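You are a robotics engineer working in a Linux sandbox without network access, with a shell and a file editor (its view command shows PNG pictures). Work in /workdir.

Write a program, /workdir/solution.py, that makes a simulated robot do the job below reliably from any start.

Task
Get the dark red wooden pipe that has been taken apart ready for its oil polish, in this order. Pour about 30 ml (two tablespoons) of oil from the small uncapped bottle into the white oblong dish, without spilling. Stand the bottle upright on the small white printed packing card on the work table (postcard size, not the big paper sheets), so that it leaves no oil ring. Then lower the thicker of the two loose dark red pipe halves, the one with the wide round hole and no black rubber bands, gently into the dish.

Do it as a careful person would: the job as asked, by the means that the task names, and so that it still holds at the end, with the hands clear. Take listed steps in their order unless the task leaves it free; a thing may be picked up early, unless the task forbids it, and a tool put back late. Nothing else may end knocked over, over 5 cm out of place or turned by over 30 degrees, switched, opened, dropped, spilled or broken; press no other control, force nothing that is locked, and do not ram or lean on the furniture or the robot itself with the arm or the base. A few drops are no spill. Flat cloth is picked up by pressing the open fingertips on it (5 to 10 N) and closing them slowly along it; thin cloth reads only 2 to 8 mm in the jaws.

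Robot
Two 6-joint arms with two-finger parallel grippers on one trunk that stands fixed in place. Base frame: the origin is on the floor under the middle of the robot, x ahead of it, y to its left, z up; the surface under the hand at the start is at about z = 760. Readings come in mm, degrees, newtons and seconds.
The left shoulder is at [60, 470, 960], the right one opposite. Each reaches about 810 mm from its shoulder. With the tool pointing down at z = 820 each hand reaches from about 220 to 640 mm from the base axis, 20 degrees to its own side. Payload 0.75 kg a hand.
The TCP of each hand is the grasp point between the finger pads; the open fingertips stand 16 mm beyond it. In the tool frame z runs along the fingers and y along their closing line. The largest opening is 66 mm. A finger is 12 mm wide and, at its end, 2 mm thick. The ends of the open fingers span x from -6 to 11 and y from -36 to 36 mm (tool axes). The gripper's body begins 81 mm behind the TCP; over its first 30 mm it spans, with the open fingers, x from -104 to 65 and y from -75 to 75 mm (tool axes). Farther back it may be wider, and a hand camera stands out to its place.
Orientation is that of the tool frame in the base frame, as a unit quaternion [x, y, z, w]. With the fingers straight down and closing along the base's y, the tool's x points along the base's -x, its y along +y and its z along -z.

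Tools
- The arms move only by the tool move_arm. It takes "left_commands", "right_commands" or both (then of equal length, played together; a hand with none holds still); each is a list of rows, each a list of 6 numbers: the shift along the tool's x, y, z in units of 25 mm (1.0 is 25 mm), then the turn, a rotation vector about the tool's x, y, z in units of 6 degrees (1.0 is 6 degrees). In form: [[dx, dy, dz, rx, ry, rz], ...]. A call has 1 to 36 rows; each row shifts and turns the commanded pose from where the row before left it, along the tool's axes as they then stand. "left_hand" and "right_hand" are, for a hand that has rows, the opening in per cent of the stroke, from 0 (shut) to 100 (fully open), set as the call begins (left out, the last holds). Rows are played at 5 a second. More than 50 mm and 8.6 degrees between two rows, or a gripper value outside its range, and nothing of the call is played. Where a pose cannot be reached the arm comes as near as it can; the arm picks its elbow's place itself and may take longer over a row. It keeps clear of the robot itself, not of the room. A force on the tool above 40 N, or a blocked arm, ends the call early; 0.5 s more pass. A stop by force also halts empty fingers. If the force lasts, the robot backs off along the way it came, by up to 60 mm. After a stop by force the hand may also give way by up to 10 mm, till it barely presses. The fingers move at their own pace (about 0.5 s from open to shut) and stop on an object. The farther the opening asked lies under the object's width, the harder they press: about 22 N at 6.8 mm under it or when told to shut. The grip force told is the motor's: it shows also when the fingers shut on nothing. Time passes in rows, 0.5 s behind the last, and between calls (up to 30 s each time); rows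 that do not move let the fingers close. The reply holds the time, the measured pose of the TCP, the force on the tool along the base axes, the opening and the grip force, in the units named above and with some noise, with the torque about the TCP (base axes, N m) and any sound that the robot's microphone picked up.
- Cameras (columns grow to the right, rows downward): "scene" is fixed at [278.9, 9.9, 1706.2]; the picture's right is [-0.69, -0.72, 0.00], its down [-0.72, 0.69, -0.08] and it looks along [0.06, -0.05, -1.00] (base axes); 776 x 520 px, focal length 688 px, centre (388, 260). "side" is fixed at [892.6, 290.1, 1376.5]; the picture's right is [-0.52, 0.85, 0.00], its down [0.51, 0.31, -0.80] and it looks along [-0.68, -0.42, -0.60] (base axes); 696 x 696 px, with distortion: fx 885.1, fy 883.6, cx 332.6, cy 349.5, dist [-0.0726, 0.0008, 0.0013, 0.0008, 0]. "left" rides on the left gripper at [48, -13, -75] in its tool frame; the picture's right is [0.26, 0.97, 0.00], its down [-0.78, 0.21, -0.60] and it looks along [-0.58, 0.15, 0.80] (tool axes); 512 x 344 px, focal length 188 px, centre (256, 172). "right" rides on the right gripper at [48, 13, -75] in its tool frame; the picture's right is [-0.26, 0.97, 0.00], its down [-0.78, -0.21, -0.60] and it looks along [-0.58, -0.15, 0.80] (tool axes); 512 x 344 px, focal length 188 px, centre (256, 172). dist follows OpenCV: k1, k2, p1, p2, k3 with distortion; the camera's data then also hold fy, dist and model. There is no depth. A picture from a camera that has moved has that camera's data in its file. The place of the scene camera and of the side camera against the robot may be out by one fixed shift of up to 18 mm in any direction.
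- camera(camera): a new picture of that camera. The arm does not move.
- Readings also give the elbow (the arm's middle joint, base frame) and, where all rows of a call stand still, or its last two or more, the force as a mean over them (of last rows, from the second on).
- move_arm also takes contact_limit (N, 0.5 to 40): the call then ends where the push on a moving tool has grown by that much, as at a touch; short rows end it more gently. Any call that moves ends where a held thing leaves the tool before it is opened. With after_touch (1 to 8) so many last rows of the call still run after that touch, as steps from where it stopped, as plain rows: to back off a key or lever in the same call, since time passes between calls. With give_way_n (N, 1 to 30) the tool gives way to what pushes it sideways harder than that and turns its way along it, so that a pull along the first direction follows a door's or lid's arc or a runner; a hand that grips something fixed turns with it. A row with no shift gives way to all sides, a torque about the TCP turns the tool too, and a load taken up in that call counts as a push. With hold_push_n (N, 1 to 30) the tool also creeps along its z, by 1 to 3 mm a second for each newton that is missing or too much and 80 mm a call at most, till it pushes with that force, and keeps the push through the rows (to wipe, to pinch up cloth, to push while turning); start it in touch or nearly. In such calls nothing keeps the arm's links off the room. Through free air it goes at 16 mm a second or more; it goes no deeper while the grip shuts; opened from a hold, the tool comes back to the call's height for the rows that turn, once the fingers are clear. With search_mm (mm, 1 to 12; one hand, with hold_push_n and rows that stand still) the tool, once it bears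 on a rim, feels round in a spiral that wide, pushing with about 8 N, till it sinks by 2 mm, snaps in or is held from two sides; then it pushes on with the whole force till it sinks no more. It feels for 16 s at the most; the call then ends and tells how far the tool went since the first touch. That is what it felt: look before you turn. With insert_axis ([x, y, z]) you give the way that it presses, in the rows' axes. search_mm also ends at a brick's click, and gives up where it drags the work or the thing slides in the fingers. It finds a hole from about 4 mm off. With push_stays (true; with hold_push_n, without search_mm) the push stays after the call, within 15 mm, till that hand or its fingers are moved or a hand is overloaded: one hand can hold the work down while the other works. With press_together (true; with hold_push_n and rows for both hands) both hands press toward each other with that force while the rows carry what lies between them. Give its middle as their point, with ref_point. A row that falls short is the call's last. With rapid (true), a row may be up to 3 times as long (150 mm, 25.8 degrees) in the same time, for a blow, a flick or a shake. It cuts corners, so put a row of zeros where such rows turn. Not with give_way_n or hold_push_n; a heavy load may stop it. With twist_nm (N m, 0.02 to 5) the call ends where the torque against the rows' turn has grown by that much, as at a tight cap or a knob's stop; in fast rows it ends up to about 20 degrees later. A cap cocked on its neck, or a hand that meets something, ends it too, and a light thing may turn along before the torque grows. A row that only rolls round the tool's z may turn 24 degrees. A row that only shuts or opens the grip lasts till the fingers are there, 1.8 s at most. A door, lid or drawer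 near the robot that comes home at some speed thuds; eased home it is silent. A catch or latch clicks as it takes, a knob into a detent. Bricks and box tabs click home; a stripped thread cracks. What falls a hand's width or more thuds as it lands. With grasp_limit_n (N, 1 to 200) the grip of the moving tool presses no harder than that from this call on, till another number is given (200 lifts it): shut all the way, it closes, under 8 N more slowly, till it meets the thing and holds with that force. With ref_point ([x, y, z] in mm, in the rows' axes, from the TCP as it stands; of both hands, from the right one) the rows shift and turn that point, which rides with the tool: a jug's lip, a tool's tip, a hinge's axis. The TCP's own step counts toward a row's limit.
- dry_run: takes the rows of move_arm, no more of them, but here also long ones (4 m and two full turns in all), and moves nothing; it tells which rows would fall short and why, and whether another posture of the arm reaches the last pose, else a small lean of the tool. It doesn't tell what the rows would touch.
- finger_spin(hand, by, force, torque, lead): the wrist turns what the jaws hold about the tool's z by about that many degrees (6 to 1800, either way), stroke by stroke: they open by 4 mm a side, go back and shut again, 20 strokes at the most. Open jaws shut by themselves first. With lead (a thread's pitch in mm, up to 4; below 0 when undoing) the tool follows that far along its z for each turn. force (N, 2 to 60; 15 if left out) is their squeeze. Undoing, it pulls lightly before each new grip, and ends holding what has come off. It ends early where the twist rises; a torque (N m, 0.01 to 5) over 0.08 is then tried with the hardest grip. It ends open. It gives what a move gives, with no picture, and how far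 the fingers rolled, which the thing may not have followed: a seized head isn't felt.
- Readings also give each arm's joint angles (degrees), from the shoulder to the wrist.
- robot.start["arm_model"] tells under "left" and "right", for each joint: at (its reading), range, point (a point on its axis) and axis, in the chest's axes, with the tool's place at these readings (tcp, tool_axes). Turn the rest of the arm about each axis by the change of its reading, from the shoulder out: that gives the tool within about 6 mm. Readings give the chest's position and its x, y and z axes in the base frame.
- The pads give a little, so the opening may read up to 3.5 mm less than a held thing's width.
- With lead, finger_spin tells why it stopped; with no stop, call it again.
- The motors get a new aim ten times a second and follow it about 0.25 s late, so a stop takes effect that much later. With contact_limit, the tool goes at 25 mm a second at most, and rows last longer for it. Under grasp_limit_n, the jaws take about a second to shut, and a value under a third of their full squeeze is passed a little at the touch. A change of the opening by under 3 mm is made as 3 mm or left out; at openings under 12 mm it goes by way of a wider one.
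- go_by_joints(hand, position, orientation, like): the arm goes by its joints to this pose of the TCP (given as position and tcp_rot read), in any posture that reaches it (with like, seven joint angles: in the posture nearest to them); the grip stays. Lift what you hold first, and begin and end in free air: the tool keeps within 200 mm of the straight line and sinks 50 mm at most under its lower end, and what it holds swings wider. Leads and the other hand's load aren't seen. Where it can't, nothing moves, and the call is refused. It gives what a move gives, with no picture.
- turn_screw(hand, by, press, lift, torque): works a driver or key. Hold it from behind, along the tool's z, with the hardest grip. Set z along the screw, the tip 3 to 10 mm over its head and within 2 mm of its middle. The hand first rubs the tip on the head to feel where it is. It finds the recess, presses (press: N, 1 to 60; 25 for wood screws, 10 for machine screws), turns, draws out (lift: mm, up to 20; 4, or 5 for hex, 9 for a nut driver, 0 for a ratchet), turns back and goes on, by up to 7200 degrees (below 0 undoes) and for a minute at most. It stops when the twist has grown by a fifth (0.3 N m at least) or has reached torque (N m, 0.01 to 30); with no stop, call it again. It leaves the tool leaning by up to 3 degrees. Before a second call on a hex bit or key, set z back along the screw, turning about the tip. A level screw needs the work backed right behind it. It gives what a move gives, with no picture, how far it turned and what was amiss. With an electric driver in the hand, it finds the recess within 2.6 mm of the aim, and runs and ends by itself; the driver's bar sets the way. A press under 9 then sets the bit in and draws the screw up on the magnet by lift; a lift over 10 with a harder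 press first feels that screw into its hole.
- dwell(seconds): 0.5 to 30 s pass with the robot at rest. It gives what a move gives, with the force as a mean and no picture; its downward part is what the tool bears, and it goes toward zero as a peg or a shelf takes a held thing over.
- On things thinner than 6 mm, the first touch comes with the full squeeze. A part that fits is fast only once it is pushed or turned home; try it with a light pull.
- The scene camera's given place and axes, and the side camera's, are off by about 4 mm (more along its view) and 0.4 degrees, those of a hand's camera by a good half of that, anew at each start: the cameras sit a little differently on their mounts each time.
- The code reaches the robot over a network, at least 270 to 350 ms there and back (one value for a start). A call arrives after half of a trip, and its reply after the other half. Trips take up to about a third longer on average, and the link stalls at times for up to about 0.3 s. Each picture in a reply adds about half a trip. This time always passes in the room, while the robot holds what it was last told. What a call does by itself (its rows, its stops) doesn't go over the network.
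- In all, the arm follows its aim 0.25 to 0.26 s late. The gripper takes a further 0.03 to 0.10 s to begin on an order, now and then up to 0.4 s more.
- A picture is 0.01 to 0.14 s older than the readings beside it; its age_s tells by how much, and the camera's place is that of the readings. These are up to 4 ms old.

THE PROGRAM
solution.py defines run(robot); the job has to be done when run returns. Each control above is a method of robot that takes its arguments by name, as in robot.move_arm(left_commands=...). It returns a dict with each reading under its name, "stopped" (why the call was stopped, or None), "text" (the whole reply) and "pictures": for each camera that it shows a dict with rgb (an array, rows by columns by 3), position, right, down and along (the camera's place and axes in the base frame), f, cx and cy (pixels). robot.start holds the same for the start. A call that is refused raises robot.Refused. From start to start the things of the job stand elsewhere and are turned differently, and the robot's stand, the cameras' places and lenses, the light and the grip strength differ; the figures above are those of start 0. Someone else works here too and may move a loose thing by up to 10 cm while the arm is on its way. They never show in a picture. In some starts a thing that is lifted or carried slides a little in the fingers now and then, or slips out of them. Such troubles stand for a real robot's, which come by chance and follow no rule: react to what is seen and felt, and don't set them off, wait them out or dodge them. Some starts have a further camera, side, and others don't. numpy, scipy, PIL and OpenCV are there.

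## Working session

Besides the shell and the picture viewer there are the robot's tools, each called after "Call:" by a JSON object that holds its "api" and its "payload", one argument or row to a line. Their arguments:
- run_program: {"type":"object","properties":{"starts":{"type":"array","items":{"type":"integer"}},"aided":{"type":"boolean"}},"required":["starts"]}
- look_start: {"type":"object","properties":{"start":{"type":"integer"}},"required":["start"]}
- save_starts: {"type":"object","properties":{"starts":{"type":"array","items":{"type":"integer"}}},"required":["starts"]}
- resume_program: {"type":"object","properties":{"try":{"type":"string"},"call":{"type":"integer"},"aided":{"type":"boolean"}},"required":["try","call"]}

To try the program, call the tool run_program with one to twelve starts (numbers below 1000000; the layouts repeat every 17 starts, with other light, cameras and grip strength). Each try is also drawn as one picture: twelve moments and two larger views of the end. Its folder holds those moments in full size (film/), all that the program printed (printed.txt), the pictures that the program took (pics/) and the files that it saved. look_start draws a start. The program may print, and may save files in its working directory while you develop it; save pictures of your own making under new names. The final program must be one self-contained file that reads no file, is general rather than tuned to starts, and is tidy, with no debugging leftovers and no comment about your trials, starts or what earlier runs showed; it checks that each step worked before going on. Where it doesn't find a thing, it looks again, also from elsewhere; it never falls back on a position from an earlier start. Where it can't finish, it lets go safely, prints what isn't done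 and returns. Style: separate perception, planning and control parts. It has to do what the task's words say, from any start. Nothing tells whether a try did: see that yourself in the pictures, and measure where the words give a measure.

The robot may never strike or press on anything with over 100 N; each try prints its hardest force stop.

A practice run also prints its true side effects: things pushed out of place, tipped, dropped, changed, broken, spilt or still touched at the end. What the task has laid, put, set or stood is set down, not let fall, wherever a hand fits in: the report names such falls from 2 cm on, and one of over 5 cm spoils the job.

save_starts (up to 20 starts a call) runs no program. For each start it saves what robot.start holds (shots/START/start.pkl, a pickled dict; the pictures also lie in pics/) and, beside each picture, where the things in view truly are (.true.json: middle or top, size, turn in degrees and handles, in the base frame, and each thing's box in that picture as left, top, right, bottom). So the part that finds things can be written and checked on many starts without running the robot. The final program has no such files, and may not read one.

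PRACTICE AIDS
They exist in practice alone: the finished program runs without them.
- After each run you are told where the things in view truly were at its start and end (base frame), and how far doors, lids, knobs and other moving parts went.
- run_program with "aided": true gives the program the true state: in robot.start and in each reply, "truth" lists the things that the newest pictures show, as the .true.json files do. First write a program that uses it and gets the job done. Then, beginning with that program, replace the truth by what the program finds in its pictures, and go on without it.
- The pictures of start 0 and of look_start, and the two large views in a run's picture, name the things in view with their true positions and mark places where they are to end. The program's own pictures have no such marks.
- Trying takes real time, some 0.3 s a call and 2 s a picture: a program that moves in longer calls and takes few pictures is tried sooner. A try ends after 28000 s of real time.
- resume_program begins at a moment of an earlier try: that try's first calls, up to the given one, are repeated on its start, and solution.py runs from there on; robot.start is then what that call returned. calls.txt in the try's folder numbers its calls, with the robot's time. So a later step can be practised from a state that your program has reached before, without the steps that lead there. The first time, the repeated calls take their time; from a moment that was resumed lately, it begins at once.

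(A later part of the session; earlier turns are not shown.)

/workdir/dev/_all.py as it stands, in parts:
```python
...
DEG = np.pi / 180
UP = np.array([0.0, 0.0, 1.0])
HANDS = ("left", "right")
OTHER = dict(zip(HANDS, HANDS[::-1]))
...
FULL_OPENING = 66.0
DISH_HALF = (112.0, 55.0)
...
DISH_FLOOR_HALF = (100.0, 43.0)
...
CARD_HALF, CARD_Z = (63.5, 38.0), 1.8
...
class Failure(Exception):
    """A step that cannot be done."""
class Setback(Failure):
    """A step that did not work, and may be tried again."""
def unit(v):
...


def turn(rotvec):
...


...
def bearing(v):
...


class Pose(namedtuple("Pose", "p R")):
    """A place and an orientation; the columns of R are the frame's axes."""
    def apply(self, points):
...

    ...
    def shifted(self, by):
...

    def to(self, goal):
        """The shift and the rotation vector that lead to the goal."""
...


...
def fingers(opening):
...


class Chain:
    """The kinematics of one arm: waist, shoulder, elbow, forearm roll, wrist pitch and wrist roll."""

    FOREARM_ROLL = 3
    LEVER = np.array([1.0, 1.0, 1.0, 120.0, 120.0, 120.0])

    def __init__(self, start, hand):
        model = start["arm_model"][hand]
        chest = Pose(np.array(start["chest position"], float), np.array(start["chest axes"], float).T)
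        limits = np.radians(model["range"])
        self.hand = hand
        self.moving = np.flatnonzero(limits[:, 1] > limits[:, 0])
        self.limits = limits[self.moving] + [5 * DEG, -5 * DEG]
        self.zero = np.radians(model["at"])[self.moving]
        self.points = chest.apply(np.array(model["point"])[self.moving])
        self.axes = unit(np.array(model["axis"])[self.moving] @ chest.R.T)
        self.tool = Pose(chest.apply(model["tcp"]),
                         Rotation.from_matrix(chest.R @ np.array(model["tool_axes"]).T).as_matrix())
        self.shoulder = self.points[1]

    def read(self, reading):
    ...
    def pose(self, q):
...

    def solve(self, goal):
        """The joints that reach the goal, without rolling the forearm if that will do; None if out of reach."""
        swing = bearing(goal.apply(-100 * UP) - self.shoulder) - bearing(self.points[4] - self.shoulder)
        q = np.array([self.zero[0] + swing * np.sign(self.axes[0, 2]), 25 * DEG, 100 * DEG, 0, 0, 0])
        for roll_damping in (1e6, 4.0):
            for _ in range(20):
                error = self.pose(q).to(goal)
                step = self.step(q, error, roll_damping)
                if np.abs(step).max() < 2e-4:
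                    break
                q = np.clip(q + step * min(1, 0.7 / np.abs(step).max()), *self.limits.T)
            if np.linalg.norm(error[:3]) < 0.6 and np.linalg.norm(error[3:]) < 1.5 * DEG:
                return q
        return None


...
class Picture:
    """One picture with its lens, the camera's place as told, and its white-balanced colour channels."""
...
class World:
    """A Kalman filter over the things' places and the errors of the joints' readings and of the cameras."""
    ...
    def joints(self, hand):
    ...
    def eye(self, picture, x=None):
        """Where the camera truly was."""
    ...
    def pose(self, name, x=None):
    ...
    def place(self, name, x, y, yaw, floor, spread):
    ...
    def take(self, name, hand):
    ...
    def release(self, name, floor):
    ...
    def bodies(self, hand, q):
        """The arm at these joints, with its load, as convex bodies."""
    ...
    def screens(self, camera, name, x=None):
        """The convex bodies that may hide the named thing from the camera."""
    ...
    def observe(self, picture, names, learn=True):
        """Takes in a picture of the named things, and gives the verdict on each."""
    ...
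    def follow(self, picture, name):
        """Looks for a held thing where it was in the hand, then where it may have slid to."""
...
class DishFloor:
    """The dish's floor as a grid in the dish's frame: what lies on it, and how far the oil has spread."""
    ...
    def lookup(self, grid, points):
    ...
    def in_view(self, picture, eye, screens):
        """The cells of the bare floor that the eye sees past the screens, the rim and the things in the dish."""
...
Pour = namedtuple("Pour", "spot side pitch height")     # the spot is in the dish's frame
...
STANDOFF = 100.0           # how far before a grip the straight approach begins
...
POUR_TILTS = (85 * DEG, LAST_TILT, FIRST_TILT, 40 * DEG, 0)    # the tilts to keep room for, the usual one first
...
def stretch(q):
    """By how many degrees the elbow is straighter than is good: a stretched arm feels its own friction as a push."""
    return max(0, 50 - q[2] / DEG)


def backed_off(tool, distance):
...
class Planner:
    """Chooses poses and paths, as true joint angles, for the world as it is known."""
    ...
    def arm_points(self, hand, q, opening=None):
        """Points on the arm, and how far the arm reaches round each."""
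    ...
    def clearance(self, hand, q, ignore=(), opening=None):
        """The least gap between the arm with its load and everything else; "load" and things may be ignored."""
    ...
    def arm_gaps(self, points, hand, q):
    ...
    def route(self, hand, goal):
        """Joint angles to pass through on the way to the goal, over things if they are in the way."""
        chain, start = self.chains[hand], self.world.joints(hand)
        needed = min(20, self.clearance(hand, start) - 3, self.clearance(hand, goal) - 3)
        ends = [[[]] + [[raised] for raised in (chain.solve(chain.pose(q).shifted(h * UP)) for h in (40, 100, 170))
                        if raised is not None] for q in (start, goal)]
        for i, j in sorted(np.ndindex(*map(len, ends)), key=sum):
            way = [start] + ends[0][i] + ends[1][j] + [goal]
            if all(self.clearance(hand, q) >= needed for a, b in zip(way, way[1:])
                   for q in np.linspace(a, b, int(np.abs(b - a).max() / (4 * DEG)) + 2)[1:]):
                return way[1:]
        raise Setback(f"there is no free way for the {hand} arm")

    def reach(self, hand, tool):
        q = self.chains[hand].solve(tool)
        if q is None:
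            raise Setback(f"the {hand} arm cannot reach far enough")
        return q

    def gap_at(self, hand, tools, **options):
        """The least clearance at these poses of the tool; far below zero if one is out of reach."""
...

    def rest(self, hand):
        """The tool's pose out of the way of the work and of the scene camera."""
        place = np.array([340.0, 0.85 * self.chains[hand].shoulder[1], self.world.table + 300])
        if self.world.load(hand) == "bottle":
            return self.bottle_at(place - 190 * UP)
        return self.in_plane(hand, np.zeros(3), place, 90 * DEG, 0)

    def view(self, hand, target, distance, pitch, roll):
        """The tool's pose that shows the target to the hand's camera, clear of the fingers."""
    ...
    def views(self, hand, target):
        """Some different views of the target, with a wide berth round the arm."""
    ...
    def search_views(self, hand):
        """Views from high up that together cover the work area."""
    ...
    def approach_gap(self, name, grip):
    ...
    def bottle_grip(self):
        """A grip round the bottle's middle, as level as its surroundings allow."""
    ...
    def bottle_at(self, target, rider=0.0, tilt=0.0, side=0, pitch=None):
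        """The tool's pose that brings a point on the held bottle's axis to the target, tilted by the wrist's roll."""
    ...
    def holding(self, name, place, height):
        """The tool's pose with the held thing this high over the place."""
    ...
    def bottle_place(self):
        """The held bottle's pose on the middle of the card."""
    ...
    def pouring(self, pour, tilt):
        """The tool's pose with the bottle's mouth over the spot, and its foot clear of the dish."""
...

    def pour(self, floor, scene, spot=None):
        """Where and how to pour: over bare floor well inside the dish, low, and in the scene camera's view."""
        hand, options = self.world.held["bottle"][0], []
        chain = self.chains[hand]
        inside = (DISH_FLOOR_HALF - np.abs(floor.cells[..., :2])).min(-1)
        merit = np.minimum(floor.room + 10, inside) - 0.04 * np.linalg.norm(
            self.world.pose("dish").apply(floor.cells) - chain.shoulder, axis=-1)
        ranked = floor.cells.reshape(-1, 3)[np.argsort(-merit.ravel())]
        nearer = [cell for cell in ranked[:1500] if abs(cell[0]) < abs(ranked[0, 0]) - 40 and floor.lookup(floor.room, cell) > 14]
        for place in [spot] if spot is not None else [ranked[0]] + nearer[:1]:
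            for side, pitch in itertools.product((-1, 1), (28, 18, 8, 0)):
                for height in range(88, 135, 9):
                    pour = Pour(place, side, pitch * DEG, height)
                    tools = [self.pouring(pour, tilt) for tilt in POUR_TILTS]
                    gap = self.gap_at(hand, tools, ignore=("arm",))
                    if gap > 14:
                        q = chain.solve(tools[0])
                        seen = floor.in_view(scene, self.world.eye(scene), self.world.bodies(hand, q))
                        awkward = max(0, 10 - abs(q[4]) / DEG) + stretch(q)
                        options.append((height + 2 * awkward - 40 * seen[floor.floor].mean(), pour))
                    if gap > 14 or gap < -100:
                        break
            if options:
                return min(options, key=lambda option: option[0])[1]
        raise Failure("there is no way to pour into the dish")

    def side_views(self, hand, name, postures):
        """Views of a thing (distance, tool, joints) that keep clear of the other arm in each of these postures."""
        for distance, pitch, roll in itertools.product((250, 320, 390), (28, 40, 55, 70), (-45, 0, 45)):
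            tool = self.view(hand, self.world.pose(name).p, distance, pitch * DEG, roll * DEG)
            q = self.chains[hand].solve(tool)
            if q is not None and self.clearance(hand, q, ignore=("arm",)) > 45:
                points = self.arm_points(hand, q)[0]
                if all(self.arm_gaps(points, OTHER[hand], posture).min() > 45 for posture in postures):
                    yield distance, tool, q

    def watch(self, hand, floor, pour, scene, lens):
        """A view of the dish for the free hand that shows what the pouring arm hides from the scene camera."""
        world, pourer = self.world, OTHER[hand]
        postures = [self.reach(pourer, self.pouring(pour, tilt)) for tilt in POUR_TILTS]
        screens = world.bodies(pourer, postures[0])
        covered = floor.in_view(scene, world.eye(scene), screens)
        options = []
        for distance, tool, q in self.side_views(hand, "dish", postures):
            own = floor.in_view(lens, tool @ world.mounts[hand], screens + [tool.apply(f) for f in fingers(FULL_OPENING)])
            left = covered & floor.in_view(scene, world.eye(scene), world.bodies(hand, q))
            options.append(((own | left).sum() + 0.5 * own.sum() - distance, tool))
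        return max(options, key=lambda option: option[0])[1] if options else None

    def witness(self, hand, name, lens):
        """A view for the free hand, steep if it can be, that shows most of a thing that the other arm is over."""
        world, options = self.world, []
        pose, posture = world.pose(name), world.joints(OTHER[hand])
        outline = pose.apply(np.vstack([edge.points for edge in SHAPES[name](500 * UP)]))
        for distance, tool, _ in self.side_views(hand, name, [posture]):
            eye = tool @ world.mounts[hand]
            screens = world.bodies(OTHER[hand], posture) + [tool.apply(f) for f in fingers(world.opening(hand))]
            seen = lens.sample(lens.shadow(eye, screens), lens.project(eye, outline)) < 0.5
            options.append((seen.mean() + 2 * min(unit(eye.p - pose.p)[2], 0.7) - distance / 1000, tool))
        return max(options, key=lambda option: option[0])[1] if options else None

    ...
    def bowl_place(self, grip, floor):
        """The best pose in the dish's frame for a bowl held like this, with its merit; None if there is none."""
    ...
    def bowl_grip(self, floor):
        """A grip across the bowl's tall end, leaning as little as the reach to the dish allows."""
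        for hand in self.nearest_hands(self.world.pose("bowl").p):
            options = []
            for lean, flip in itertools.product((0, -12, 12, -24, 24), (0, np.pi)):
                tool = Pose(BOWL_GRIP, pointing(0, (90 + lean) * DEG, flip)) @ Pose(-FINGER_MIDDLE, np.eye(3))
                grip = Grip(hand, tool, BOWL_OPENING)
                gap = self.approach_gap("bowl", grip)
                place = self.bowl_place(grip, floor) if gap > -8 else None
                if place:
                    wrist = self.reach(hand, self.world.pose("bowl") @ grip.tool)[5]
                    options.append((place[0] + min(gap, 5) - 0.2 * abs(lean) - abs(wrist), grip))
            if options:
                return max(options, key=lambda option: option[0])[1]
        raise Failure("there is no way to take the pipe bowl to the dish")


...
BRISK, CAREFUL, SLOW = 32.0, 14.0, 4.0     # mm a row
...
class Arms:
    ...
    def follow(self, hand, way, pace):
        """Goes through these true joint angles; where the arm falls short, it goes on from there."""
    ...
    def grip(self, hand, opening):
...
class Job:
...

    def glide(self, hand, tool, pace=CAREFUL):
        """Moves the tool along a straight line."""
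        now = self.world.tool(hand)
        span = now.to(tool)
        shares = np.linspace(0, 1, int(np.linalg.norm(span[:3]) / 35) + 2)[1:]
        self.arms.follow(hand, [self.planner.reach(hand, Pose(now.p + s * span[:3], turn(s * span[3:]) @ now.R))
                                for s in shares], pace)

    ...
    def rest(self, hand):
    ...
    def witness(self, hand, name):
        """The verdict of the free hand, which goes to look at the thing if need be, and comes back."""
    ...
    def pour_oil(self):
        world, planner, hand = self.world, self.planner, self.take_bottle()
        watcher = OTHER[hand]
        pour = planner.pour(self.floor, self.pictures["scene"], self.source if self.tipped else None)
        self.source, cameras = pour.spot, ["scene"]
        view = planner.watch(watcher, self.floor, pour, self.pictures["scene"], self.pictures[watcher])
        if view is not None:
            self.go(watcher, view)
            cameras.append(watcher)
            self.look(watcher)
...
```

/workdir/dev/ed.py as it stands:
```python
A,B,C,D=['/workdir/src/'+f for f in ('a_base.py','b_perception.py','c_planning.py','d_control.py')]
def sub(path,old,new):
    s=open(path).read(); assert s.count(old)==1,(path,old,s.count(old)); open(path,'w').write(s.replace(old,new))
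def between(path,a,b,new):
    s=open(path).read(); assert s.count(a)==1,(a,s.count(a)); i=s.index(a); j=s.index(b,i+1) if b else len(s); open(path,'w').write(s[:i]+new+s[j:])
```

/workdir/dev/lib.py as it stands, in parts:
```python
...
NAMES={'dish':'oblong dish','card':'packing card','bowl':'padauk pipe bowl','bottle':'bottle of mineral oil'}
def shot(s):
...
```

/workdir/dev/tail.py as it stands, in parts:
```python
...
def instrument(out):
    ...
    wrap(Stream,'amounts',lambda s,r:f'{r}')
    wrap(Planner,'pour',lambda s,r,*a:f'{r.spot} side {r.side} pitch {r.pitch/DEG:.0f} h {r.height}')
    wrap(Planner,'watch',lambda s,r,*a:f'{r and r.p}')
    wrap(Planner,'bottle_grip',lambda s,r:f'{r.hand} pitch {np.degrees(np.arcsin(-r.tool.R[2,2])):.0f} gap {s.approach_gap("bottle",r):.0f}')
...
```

```bash
cd /workdir/dev; cp -r ../src /tmp/src_025; cat > e62.py <<'EOF'
from ed import *
sub(A,'''    FOREARM_ROLL = 3
''','''    ELBOW, FOREARM_ROLL = 2, 3
    TIGHTEST_FOLD = 163 * DEG      # of the elbow, with the hand still clear of the upper arm
''')
sub(A,'''        self.limits = limits[self.moving] + [5 * DEG, -5 * DEG]
''','''        self.limits = limits[self.moving] + [5 * DEG, -5 * DEG]
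        self.limits[self.ELBOW, 1] = self.TIGHTEST_FOLD
''')
sub(A,'''    def solve(self, goal):
        """The joints that reach the goal, without rolling the forearm if that will do; None if out of reach."""
        swing = bearing(goal.apply(-100 * UP) - self.shoulder) - bearing(self.points[4] - self.shoulder)
        q = np.array([self.zero[0] + swing * np.sign(self.axes[0, 2]), 25 * DEG, 100 * DEG, 0, 0, 0])
''','''    def solve(self, goal, q=None):
        """The joints (near q) that reach the goal, without rolling the forearm if that will do; None if out of reach."""
        if q is None:
            swing = bearing(goal.apply(-100 * UP) - self.shoulder) - bearing(self.points[4] - self.shoulder)
            q = np.array([self.zero[0] + swing * np.sign(self.axes[0, 2]), 25 * DEG, 100 * DEG, 0, 0, 0])
''')
sub(C,'''    return max(0, 50 - q[2] / DEG)''','''    return max(0, 50 - q[Chain.ELBOW] / DEG)''')
sub(C,'''chain.solve(chain.pose(q).shifted(h * UP)) for h''','''chain.solve(chain.pose(q).shifted(h * UP), q) for h''')
sub(C,'''    def reach(self, hand, tool):
        q = self.chains[hand].solve(tool)
        if q is None:
            raise Setback(f"the {hand} arm cannot reach far enough")
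        return q
''','''    def line(self, hand, tool):
        """Joint angles that lead the tool straight to this pose; None if the arm cannot go all the way."""
        now, way = self.world.tool(hand), [self.world.joints(hand)]
        span = now.to(tool)
        for share in np.linspace(0, 1, int(np.linalg.norm(span[:3]) / 25) + 2)[1:]:
            way.append(self.chains[hand].solve(Pose(now.p + share * span[:3], turn(share * span[3:]) @ now.R), way[-1]))
            if way[-1] is None:
                return None
        return way[1:]

    def reach(self, hand, tool):
        q = self.chains[hand].solve(tool)
        if q is None:
            raise Setback(f"the {hand} arm cannot reach far enough")
        return q
''')
sub(C,'''            return self.bottle_at(place - 190 * UP)''','''            return self.bottle_at(place + [60, 0, -190])''')
between(D,'''    def glide(self''','''    def rest(self''','''    def glide(self, hand, tool):
        way = self.planner.line(hand, tool)
        if way is None:
            raise Setback(f"the {hand} arm cannot go straight on")
        self.arms.follow(hand, way, CAREFUL)

    def back_off(self, hand):
        """Draws a low, empty hand straight away from whatever is between its fingers."""
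        tool = self.world.tool(hand)
        if tool.p[2] < self.world.table + 140:
            for goal in (backed_off(tool, STANDOFF), backed_off(tool, STANDOFF / 2), tool.shifted(STANDOFF * UP)):
                if self.planner.line(hand, goal):
                    return self.glide(hand, goal)

''')
EOF
python3 e62.py; grep -n "glide(" ../src/*.py
cat > t50.py <<'EOF'
"""planner stress: one thing displaced by up to 100 mm"""
from lib import *
def setq(w,h,q):
    P=w.chains[h].pose(q); j=np.zeros(7); j[w.chains[h].moving]=np.degrees(q)
    w.reading={**w.reading,h+'_joint angles':j,h+'_position':P.p,h+'_tcp_rot':Rotation.from_matrix(P.R).as_quat()}
def width(w,h,v): w.reading={**w.reading,h+'_grip_width':v}
def foot(n,P):
    half={'dish':DISH_HALF,'card':CARD_HALF,'bowl':(23,20),'bottle':(23,23)}[n]
    return ((P.p[0],P.p[1]),(2*half[0]+8,2*half[1]+8),np.degrees(bearing(P.R[:,0])))
d0,T0=shot(3)
for s in map(int,sys.argv[1:]):
    r=np.random.default_rng(s); d,T=shot(102+s%17); w=World(d,{h:Chain(d,h) for h in HANDS}); pl=Planner(w); t0=time.time()
    for n in NAMES: w.place(n,*T[n]['centre'][:2],T[n]['yaw']*DEG,0.,1)
    mv=['bottle','card','dish','bowl'][s%4] if s>=17 else None
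    while mv:
        a=r.uniform(0,7); sh=r.uniform(60,100)*np.array([np.cos(a),np.sin(a)]); w.place(mv,*(T[mv]['centre'][:2]+sh),T[mv]['yaw']*DEG+r.uniform(-.3,.3),0.,1)
        if cv2.boxPoints(foot(mv,w.pose(mv)))[:,0].min()>225 and all(cv2.rotatedRectangleIntersection(foot(mv,w.pose(mv)),foot(o,w.pose(o)))[0]==0 for o in NAMES if o!=mv): break
    info=[]; Q=[]
    def go(h,P):
        way=pl.route(h,pl.reach(h,P)); setq(w,h,way[-1]); Q.extend(way)
    def glide(h,P):
        way=pl.line(h,P)
        if way is None: raise Setback('line')
        jump=np.abs(np.diff([w.joints(h)]+way,axis=0)).max()/DEG
        if jump>25: info.append(f'JUMP {jump:.0f}@{stage}')
        setq(w,h,way[-1]); Q.extend(way)
    def back(h):
        t=w.tool(h)
        for i,g in enumerate((backed_off(t,100),backed_off(t,50),t.shifted(100*UP))):
            if pl.line(h,g): glide(h,g); info.append(f'back{i}') if i else 0; return
        info.append('NOBACK')
    try:
        stage='rest'; [go(h,pl.rest(h)) for h in HANDS]
        w0=World(d0,w.chains); w0.place('dish',*T0['dish']['centre'][:2],T0['dish']['yaw']*DEG,0.,12); p0=Picture('scene',d0['pictures']['scene']); w0.observe(p0,['dish'])
        fl=DishFloor(w0,p0); fl.world=w; sc=Picture('scene',d['pictures']['scene'])
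        info.append(str([len(list(pl.views(h,w.pose('dish').p))) for h in HANDS]+[len(list(pl.search_views(h))) for h in HANDS]) if not mv else '')
        stage='grip'; g=pl.bottle_grip(); h=g.hand; o=OTHER[h]; tool=w.pose('bottle')@g.tool; info.append(f"{h} pitch {np.degrees(np.arcsin(-g.tool.R[2,2])):.0f} gap {pl.approach_gap('bottle',g):.0f}")
        go(h,backed_off(tool,100)); glide(h,backed_off(tool,50)); glide(h,tool); w.take('bottle',h); width(w,h,43); glide(h,tool.shifted(50*UP))
        stage='rest with bottle'; q=w.joints(h); go(h,pl.rest(h)); setq(w,h,q)
        stage='pour'; p=pl.pour(fl,sc); v=pl.watch(o,fl,p,sc,Picture(o,d['pictures'][o]))
        go(o,v); go(h,pl.pouring(p,0)); setq(w,h,pl.reach(h,pl.pouring(p,85*DEG)))
        a=fl.in_view(sc,w.eye(sc),w.screens('scene','dish')); lens=Picture(o,d['pictures'][o]); b=fl.in_view(lens,v@w.mounts[o],w.screens(o,'dish')); info.append(f'h {p.height} see {(a|b)[fl.floor].mean():.2f}')
        setq(w,h,pl.reach(h,pl.pouring(p,0)))
        stage='card'; go(h,pl.holding('bottle',pl.bottle_place(),50)); go(o,pl.rest(o)); glide(h,pl.holding('bottle',pl.bottle_place(),0)); info.append(f"gap {pl.clearance(h,w.joints(h),ignore=('load','card')):.0f}"); w.release('bottle',2); width(w,h,66); back(h); go(h,pl.rest(h))
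        stage='bowl'; gb=pl.bowl_grip(fl); pb=pl.bowl_place(gb,fl); hb=gb.hand; tool=w.pose('bowl')@gb.tool; info.append(f"{hb} gap {pl.approach_gap('bowl',gb):.0f}")
        go(hb,backed_off(tool,100)); glide(hb,backed_off(tool,50)); width(w,hb,47); glide(hb,tool); w.take('bowl',hb); width(w,hb,25); glide(hb,tool.shifted(50*UP))
        stage='dish'; go(hb,pl.holding('bowl',w.pose('dish')@pb[1],50)); glide(hb,pl.holding('bowl',w.pose('dish')@pb[1],0)); w.release('bowl',4); width(w,hb,47); back(hb); go(hb,pl.rest(hb))
    except Failure as e: info.append(f'FAIL@{stage}: {e}')
    Q=np.degrees(Q); print(s,mv,mv and (T[mv]['centre'][:2]+sh).round(),' '.join(info),f'elbow {Q[:,2].min():.0f}..{Q[:,2].max():.0f} roll {np.abs(Q[:,3]).max():.0f}',flush=True)
EOF
seq 0 16 | xargs -P 2 -n 3 python3 t50.py 2>&1 | sort -n
```

```text
../src/d_control.py:136:    def glide(self, hand, tool):
../src/d_control.py:148:                    return self.glide(hand, goal)
../src/d_control.py:260:                self.glide(hand, backed_off(world.pose(name) @ grip.tool, distance))
../src/d_control.py:273:        self.glide(hand, lifted)
../src/d_control.py:310:            self.glide(hand, self.planner.holding(name, place, CARRY_HEIGHT))
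0 None None [4, 3, 5, 5] right pitch 30 gap 31 h 88 see 0.77 gap 33 left gap 5 elbow 54..155 roll 27
1 None None [4, 3, 5, 5] right pitch 30 gap 25 h 88 see 0.73 gap 33 left gap 3 elbow 77..155 roll 0
2 None None [4, 3, 5, 5] right pitch 30 gap 27 h 88 see 0.22 gap 33 left gap 7 elbow 72..161 roll 0
3 None None [4, 3, 5, 5] right pitch 30 gap 31 h 106 see 0.73 gap 33 left gap 7 elbow 59..155 roll 0
4 None None [4, 3, 5, 5] right pitch 30 gap 31 h 97 see 0.38 gap 33 left gap 7 elbow 79..160 roll 92
5 None None [4, 3, 5, 5] right pitch 30 gap 29 h 88 see 0.46 gap 33 left gap 7 elbow 70..159 roll 39
6 None None [4, 3, 5, 5] right pitch 30 gap 31 h 88 see 0.69 gap 33 left gap 7 elbow 79..163 roll 92
7 None None [4, 3, 5, 5] right pitch 30 gap 24 h 88 see 0.56 gap 33 left gap 7 elbow 61..155 roll 38
8 None None [4, 3, 5, 5] right pitch 30 gap 31 h 97 see 0.06 gap 33 left gap 7 elbow 62..155 roll 89
9 None None [4, 3, 5, 5] right pitch 30 gap 31 h 88 see 0.73 gap 33 left gap 6 elbow 42..158 roll 11
10 None None [4, 3, 5, 5] right pitch 30 gap 31 h 88 see 0.78 gap 33 left gap 7 elbow 50..155 roll 0
11 None None [4, 3, 5, 5] right pitch 30 gap 31 h 88 see 0.77 gap 33 left gap 7 elbow 44..155 roll 88
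12 None None [4, 3, 5, 5] right pitch 30 gap 31 h 97 see 0.48 gap 33 left gap 7 elbow 79..161 roll 92
13 None None [4, 4, 5, 5] right pitch 30 gap 27 h 88 see 0.70 gap 33 left gap 7 elbow 61..158 roll 0
14 None None [4, 3, 5, 5] right pitch 30 gap 28 h 88 see 0.71 gap 33 left gap 7 elbow 52..155 roll 38
15 None None [4, 3, 5, 5] right pitch 30 gap 21 h 106 see 0.57 gap 33 left gap 7 elbow 75..161 roll 38
16 None None [4, 3, 5, 5] right pitch 30 gap 29 h 88 see 0.45 gap 33 left gap 7 elbow 72..160 roll 38
```

```bash
cd /workdir/dev; cat > t51.py <<'EOF'
exec(open('t50.py').read().split('for s in map')[0])
for s in map(int,sys.argv[1:]):
    d,T=shot(102+s%17); w=World(d,{h:Chain(d,h) for h in HANDS}); pl=Planner(w)
    for n in NAMES: w.place(n,*T[n]['centre'][:2],T[n]['yaw']*DEG,0.,1)
    for h in HANDS: setq(w,h,pl.reach(h,pl.rest(h)))
    w0=World(d0,w.chains); w0.place('dish',*T0['dish']['centre'][:2],T0['dish']['yaw']*DEG,0.,12); p0=Picture('scene',d0['pictures']['scene']); w0.observe(p0,['dish'])
    fl=DishFloor(w0,p0); fl.world=w; sc=Picture('scene',d['pictures']['scene']); lens=Picture('left',d['pictures']['left'])
    g=pl.bottle_grip(); h='right'; tool=w.pose('bottle')@g.tool; setq(w,h,pl.reach(h,tool)); w.take('bottle',h); width(w,h,43)
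    p=pl.pour(fl,sc); print(s,T['dish']['centre'],T['dish']['yaw'],p)
    for spot in (p.spot,np.array([-7.,-6,4]),np.array([-61.,-4,4])):
      for side in (-1,1):
        row=[]
        for pitch in (28,18,8,0):
            for height in range(88,135,9):
                pp=Pour(spot,side,pitch*DEG,height); tools=[pl.pouring(pp,t) for t in POUR_TILTS]; gap=pl.gap_at(h,tools,ignore=('arm',))
                if gap>14 or gap<-100: break
            row.append(f'{pitch}:h{height} g{gap:.0f}'+(f' e{pl.reach(h,tools[0])[2]/DEG:.0f}' if gap>0 else ''))
        print('   ',spot[:2],side,row)
    postures=[pl.reach(h,pl.pouring(p,t)) for t in POUR_TILTS]; screens=w.bodies(h,postures[0]); cov=fl.in_view(sc,w.eye(sc),screens)
    near=fl.floor&~fl.taken&(np.linalg.norm(fl.cells-p.spot,axis=-1)<40); res=[]
    for distance,pitch,roll in itertools.product((190,250,320,390),(10,18,28,40,55,70),(-90,-45,0,45,90)):
        tool=pl.view('left',w.pose('dish').apply(p.spot),distance,pitch*DEG,roll*DEG); q=w.chains['left'].solve(tool)
        if q is not None and pl.clearance('left',q,ignore=('arm',))>45:
            pts=pl.arm_points('left',q)[0]
            if all(pl.arm_gaps(pts,h,po).min()>45 for po in postures):
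                own=fl.in_view(lens,tool@w.mounts['left'],screens+[tool.apply(f) for f in fingers(66)]); left=cov&fl.in_view(sc,w.eye(sc),w.bodies('left',q))
                res.append((round((own|left)[near].mean(),2),round((own|left)[fl.floor].mean(),2),distance,pitch,roll,round(q[2]/DEG),round(unit((tool@w.mounts['left']).p-w.pose('dish').p)[2],2)))
    print('   scene near',cov[near].mean().round(2),[tuple(map(float,x)) for x in sorted(res,reverse=True)[:5]])
EOF
echo 2 4 8 5 | xargs -P 2 -n 2 python3 t51.py
```

```text
8 [385.0, 110.0, 768.0] -90.0 Pour(spot=array([-61.,  -4.,   4.]), side=1, pitch=0.3141592653589793, height=97)
    [-61.  -4.] -1 ['28:h88 g-1000', '18:h106 g20 e54', '8:h88 g-1000', '0:h88 g-1000']
    [-61.  -4.] 1 ['28:h88 g-1000', '18:h97 g15 e54', '8:h88 g-1000', '0:h88 g-1000']
    [-7. -6.] -1 ['28:h88 g26 e70', '18:h106 g20 e75', '8:h133 g12 e77', '0:h133 g1 e77']
    [-7. -6.] 1 ['28:h88 g26 e70', '18:h106 g15 e75', '8:h133 g16 e77', '0:h133 g8 e77']
    [-61.  -4.] -1 ['28:h88 g-1000', '18:h106 g20 e54', '8:h88 g-1000', '0:h88 g-1000']
    [-61.  -4.] 1 ['28:h88 g-1000', '18:h97 g15 e54', '8:h88 g-1000', '0:h88 g-1000']
   scene near 0.0 [(0.2, 0.14, 390.0, 70.0, 90.0, 116.0, 0.83), (0.08, 0.1, 390.0, 55.0, 90.0, 143.0, 0.7), (0.06, 0.08, 390.0, 40.0, -90.0, 163.0, 0.63), (0.02, 0.06, 390.0, 55.0, 0.0, 148.0, 0.61), (0.01, 0.08, 390.0, 70.0, 45.0, 121.0, 0.78)]
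5 [435.0, 60.0, 768.0] -90.0 Pour(spot=array([-61.,  -4.,   4.]), side=1, pitch=0.3141592653589793, height=88)
    [-61.  -4.] -1 ['28:h88 g26 e57', '18:h106 g20 e63', '8:h133 g12 e66', '0:h88 g-1000']
    [-61.  -4.] 1 ['28:h88 g29 e57', '18:h88 g15 e63', '8:h133 g13 e66', '0:h88 g-1000']
    [-7. -6.] -1 ['28:h88 g26 e76', '18:h106 g20 e81', '8:h133 g12 e83', '0:h133 g1 e82']
    [-7. -6.] 1 ['28:h88 g25 e76', '18:h124 g14 e81', '8:h133 g11 e83', '0:h133 g9 e82']
    [-61.  -4.] -1 ['28:h88 g26 e57', '18:h106 g20 e63', '8:h133 g12 e66', '0:h88 g-1000']
    [-61.  -4.] 1 ['28:h88 g29 e57', '18:h88 g15 e63', '8:h133 g13 e66', '0:h88 g-1000']
   scene near 0.74 [(0.92, 0.46, 390.0, 40.0, -45.0, 162.0, 0.5), (0.75, 0.42, 390.0, 55.0, 0.0, 139.0, 0.61), (0.75, 0.42, 390.0, 40.0, -90.0, 155.0, 0.63), (0.74, 0.41, 390.0, 70.0, 90.0, 103.0, 0.83), (0.74, 0.4, 390.0, 70.0, 45.0, 109.0, 0.78)]
2 [435.0, 110.0, 768.0] -90.0 Pour(spot=array([-7., -6.,  4.]), side=1, pitch=0.3141592653589793, height=88)
    [-7. -6.] -1 ['28:h88 g26 e59', '18:h106 g20 e65', '8:h133 g12 e68', '0:h133 g1 e67']
    [-7. -6.] 1 ['28:h88 g27 e59', '18:h88 g17 e65', '8:h115 g15 e67', '0:h133 g9 e67']
    [-7. -6.] -1 ['28:h88 g26 e59', '18:h106 g20 e65', '8:h133 g12 e68', '0:h133 g1 e67']
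    [-7. -6.] 1 ['28:h88 g27 e59', '18:h88 g17 e65', '8:h115 g15 e67', '0:h133 g9 e67']
    [-61.  -4.] -1 ['28:h88 g-1000', '18:h88 g-1000', '8:h88 g-1000', '0:h88 g-1000']
    [-61.  -4.] 1 ['28:h88 g-1000', '18:h88 g-1000', '8:h88 g-1000', '0:h88 g-1000']
   scene near 0.0 [(0.24, 0.23, 390.0, 40.0, -45.0, 162.0, 0.53), (0.05, 0.26, 390.0, 70.0, 90.0, 102.0, 0.88), (0.01, 0.11, 390.0, 40.0, -90.0, 155.0, 0.67), (0.01, 0.08, 390.0, 55.0, 0.0, 139.0, 0.66), (0.0, 0.2, 390.0, 40.0, 90.0, 159.0, 0.57)]
4 [385.0, 60.0, 768.0] -90.0 Pour(spot=array([-61.,  -4.,   4.]), side=1, pitch=0.3141592653589793, height=97)
    [-61.  -4.] -1 ['28:h88 g26 e68', '18:h106 g20 e73', '8:h133 g12 e76', '0:h133 g1 e75']
    [-61.  -4.] 1 ['28:h88 g29 e68', '18:h97 g16 e73', '8:h133 g13 e76', '0:h133 g8 e75']
    [-7. -6.] -1 ['28:h88 g26 e85', '18:h106 g20 e89', '8:h133 g12 e91', '0:h133 g1 e91']
    [-7. -6.] 1 ['28:h88 g26 e85', '18:h106 g15 e89', '8:h133 g14 e91', '0:h133 g8 e91']
    [-61.  -4.] -1 ['28:h88 g26 e68', '18:h106 g20 e73', '8:h133 g12 e76', '0:h133 g1 e75']
    [-61.  -4.] 1 ['28:h88 g29 e68', '18:h97 g16 e73', '8:h133 g13 e76', '0:h133 g8 e75']
   scene near 0.17 [(0.56, 0.42, 320.0, 40.0, -45.0, 163.0, 0.49), (0.25, 0.35, 390.0, 70.0, 90.0, 109.0, 0.83), (0.21, 0.32, 390.0, 40.0, -90.0, 160.0, 0.63), (0.2, 0.31, 390.0, 55.0, 90.0, 138.0, 0.69), (0.18, 0.3, 390.0, 55.0, 0.0, 144.0, 0.61)]
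```

```bash
cd /workdir/dev; cat > e63.py <<'EOF'
from ed import *
between(C,'''    def pour(self, floor, scene, spot=None):''','''    def side_views(self''','''    def spots(self, floor, hand):
        """Places to pour on: bare floor well inside the dish, then one nearer to its middle."""
        inside = (DISH_FLOOR_HALF - np.abs(floor.cells[..., :2])).min(-1)
        merit = np.minimum(floor.room + 10, inside) - 0.04 * np.linalg.norm(
            self.world.pose("dish").apply(floor.cells) - self.chains[hand].shoulder, axis=-1)
        ranked = floor.cells.reshape(-1, 3)[np.argsort(-merit.ravel())[:1500]]
        nearer = ranked[(np.abs(ranked[:, 0]) < abs(ranked[0, 0]) - 40) & (floor.lookup(floor.room, ranked) > 14)]
        return [ranked[0], *nearer[:1]]

    def pours(self, hand, spot):
        """Ways to pour on the spot, each as low as it can be, with their costs."""
        for side, pitch in itertools.product((-1, 1), (28, 18, 8, 0)):
            for height in range(88, 135, 9):
                pour = Pour(spot, side, pitch * DEG, height)
                gap = self.gap_at(hand, (self.pouring(pour, tilt) for tilt in POUR_TILTS), ignore=("arm",))
                if gap > 14:
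                    q = self.reach(hand, self.pouring(pour, POUR_TILTS[0]))
                    yield height + 2 * max(0, 10 - abs(q[Chain.WRIST_PITCH]) / DEG) + 2 * stretch(q), pour
                if gap > 14 or gap < -100:
                    break

    def pour(self, floor, pictures, spot=None):
        """How to pour so that the cameras see the oil spread, and the view for the free hand, if there is one."""
        hand, options = self.world.held["bottle"][0], []
        for place in self.spots(floor, hand) if spot is None else [spot]:
            for cost, pour in sorted(self.pours(hand, place), key=lambda option: option[0])[:4]:
                share, view = self.watch(OTHER[hand], floor, pour, pictures)
                options.append((cost - 60 * share, pour, view))
            if options:
                return min(options, key=lambda option: option[0])[1:]
        raise Failure("there is no way to pour into the dish")

''')
between(C,'''    def watch(self''','''    def witness(self''','''    def watch(self, hand, floor, pour, pictures):
        """How much of the floor round the spot can be seen during a pour, and the free hand's view that helps most."""
        world, pourer, scene = self.world, OTHER[hand], pictures["scene"]
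        postures = [self.reach(pourer, self.pouring(pour, tilt)) for tilt in POUR_TILTS]
        screens = world.bodies(pourer, postures[0])
        weights = (floor.room > 0) / (1 + (np.linalg.norm(floor.cells - pour.spot, axis=-1) / 40) ** 2)
        covered = floor.in_view(scene, world.eye(scene), screens)
        options = [(np.average(covered, weights=weights), None)]
        for distance, tool, q in self.side_views(hand, "dish", postures):
            own = floor.in_view(pictures[hand], tool @ world.mounts[hand],
                                screens + [tool.apply(finger) for finger in fingers(FULL_OPENING)])
            left = covered & floor.in_view(scene, world.eye(scene), world.bodies(hand, q))
            options.append((np.average((own | left) + 0.3 * own * 250 / distance, weights=weights), tool))
        return max(options, key=lambda option: option[0])

''')
sub(A,'''    ELBOW, FOREARM_ROLL = 2, 3
''','''    ELBOW, FOREARM_ROLL, WRIST_PITCH, WRIST_ROLL = 2, 3, 4, 5
''')
sub(C,'''self.world.pose("bowl") @ grip.tool)[5]''','''self.world.pose("bowl") @ grip.tool)[Chain.WRIST_ROLL]''')
sub(D,'''        pour = planner.pour(self.floor, self.pictures["scene"], self.source if self.tipped else None)
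        self.source, cameras = pour.spot, ["scene"]
        view = planner.watch(watcher, self.floor, pour, self.pictures["scene"], self.pictures[watcher])
''','''        pour, view = planner.pour(self.floor, self.pictures, self.source if self.tipped else None)
        self.source, cameras = pour.spot, ["scene"]
''')
s=open('tail.py').read()
s=s.replace("""lambda s,r,*a:f'{r.spot} side {r.side} pitch {r.pitch/DEG:.0f} h {r.height}')""","""lambda s,r,*a:f'{r[0].spot} side {r[0].side} pitch {r[0].pitch/DEG:.0f} h {r[0].height} view {r[1] and r[1].p}')""")
s=s.replace("""lambda s,r,*a:f'{r and r.p}')""","""lambda s,r,*a:f'{r[0]:.2f} side {a[2].side} pitch {a[2].pitch/DEG:.0f} h {a[2].height}')""")
open('tail.py','w').write(s)
s=open('t50.py').read()
s=s.replace("p=pl.pour(fl,sc); v=pl.watch(o,fl,p,sc,Picture(o,d['pictures'][o]))","t1=time.time(); p,v=pl.pour(fl,{'scene':sc,o:Picture(o,d['pictures'][o])}); info.append(f'[{time.time()-t1:.0f}s] {p.spot[0]} side {p.side} pitch {p.pitch/DEG:.0f}')")
s=s.replace("go(o,v); go","v=v or pl.rest(o); go(o,v); go")
open('t50.py','w').write(s)
EOF
python3 e63.py; seq 0 16 | xargs -P 2 -n 3 python3 t50.py 2>&1 | sort -n; grep -h "^pour:" ../runs/01[678]*/dbg.txt ../runs/02[45]*/dbg.txt | sed 's/.*side/side/; s/ \[.*//' | sort | uniq -c; grep "^pour:" ../runs/*start241/dbg.txt
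```

```text
0 None None [4, 3, 5, 5] right pitch 30 gap 31 [6s] -61.0 side -1 pitch 18 h 88 see 0.77 gap 33 left gap 5 elbow 54..155 roll 27
1 None None [4, 3, 5, 5] right pitch 30 gap 25 [6s] -7.0 side -1 pitch 28 h 88 see 0.72 gap 33 left gap 3 elbow 77..155 roll 0
2 None None [4, 3, 5, 5] right pitch 30 gap 27 [7s] -7.0 side -1 pitch 28 h 88 see 0.72 gap 33 left gap 7 elbow 72..155 roll 0
3 None None [4, 3, 5, 5] right pitch 30 gap 31 [5s] -7.0 side -1 pitch 18 h 106 see 0.70 gap 33 left gap 7 elbow 59..155 roll 0
4 None None [4, 3, 5, 5] right pitch 30 gap 31 [5s] -61.0 side -1 pitch 28 h 88 see 0.72 gap 33 left gap 7 elbow 79..155 roll 92
5 None None [4, 3, 5, 5] right pitch 30 gap 29 [4s] -61.0 side -1 pitch 28 h 88 see 0.69 gap 33 left gap 7 elbow 70..155 roll 39
6 None None [4, 3, 5, 5] right pitch 30 gap 31 [5s] -61.0 side -1 pitch 28 h 88 see 0.69 gap 33 left gap 7 elbow 79..155 roll 92
7 None None [4, 3, 5, 5] right pitch 30 gap 24 [6s] -7.0 side 1 pitch 18 h 88 see 0.56 gap 33 left gap 7 elbow 61..155 roll 38
8 None None [4, 3, 5, 5] right pitch 30 gap 31 [3s] -61.0 side -1 pitch 18 h 106 see 0.67 gap 33 left gap 7 elbow 62..155 roll 89
9 None None [4, 3, 5, 5] right pitch 30 gap 31 [5s] -61.0 side -1 pitch 28 h 88 see 0.73 gap 33 left gap 6 elbow 42..158 roll 11
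10 None None [4, 3, 5, 5] right pitch 30 gap 31 [6s] -61.0 side -1 pitch 18 h 88 see 0.78 gap 33 left gap 7 elbow 50..155 roll 0
11 None None [4, 3, 5, 5] right pitch 30 gap 31 [6s] -61.0 side -1 pitch 28 h 88 see 0.77 gap 33 left gap 7 elbow 44..155 roll 88
12 None None [4, 3, 5, 5] right pitch 30 gap 31 [5s] -61.0 side -1 pitch 28 h 88 see 0.70 gap 33 left gap 7 elbow 79..155 roll 92
13 None None [4, 4, 5, 5] right pitch 30 gap 27 [5s] -61.0 side -1 pitch 28 h 88 see 0.70 gap 33 left gap 7 elbow 61..158 roll 0
14 None None [4, 3, 5, 5] right pitch 30 gap 28 [5s] -61.0 side -1 pitch 28 h 88 see 0.69 gap 33 left gap 7 elbow 52..155 roll 38
15 None None [4, 3, 5, 5] right pitch 30 gap 21 [6s] -7.0 side -1 pitch 18 h 106 see 0.72 gap 33 left gap 7 elbow 75..155 roll 38
16 None None [4, 3, 5, 5] right pitch 30 gap 29 [6s] -7.0 side -1 pitch 28 h 88 see 0.72 gap 33 left gap 7 elbow 72..155 roll 38
      6 side -1 pitch 18 h 106
     16 side -1 pitch 18 h 88
      2 side -1 pitch 18 h 97
      6 side -1 pitch 28 h 88
      1 side 1 pitch 18 h 106
     12 side 1 pitch 18 h 88
      3 side 1 pitch 18 h 97
      5 side 1 pitch 28 h 88
../runs/018_start241/dbg.txt:pour: [13.  8.  4.] side 1 pitch 18 h 106 [1.8s]
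../runs/024_start241/dbg.txt:pour: [13.  8.  4.] side -1 pitch 18 h 97 [1.6s]
```

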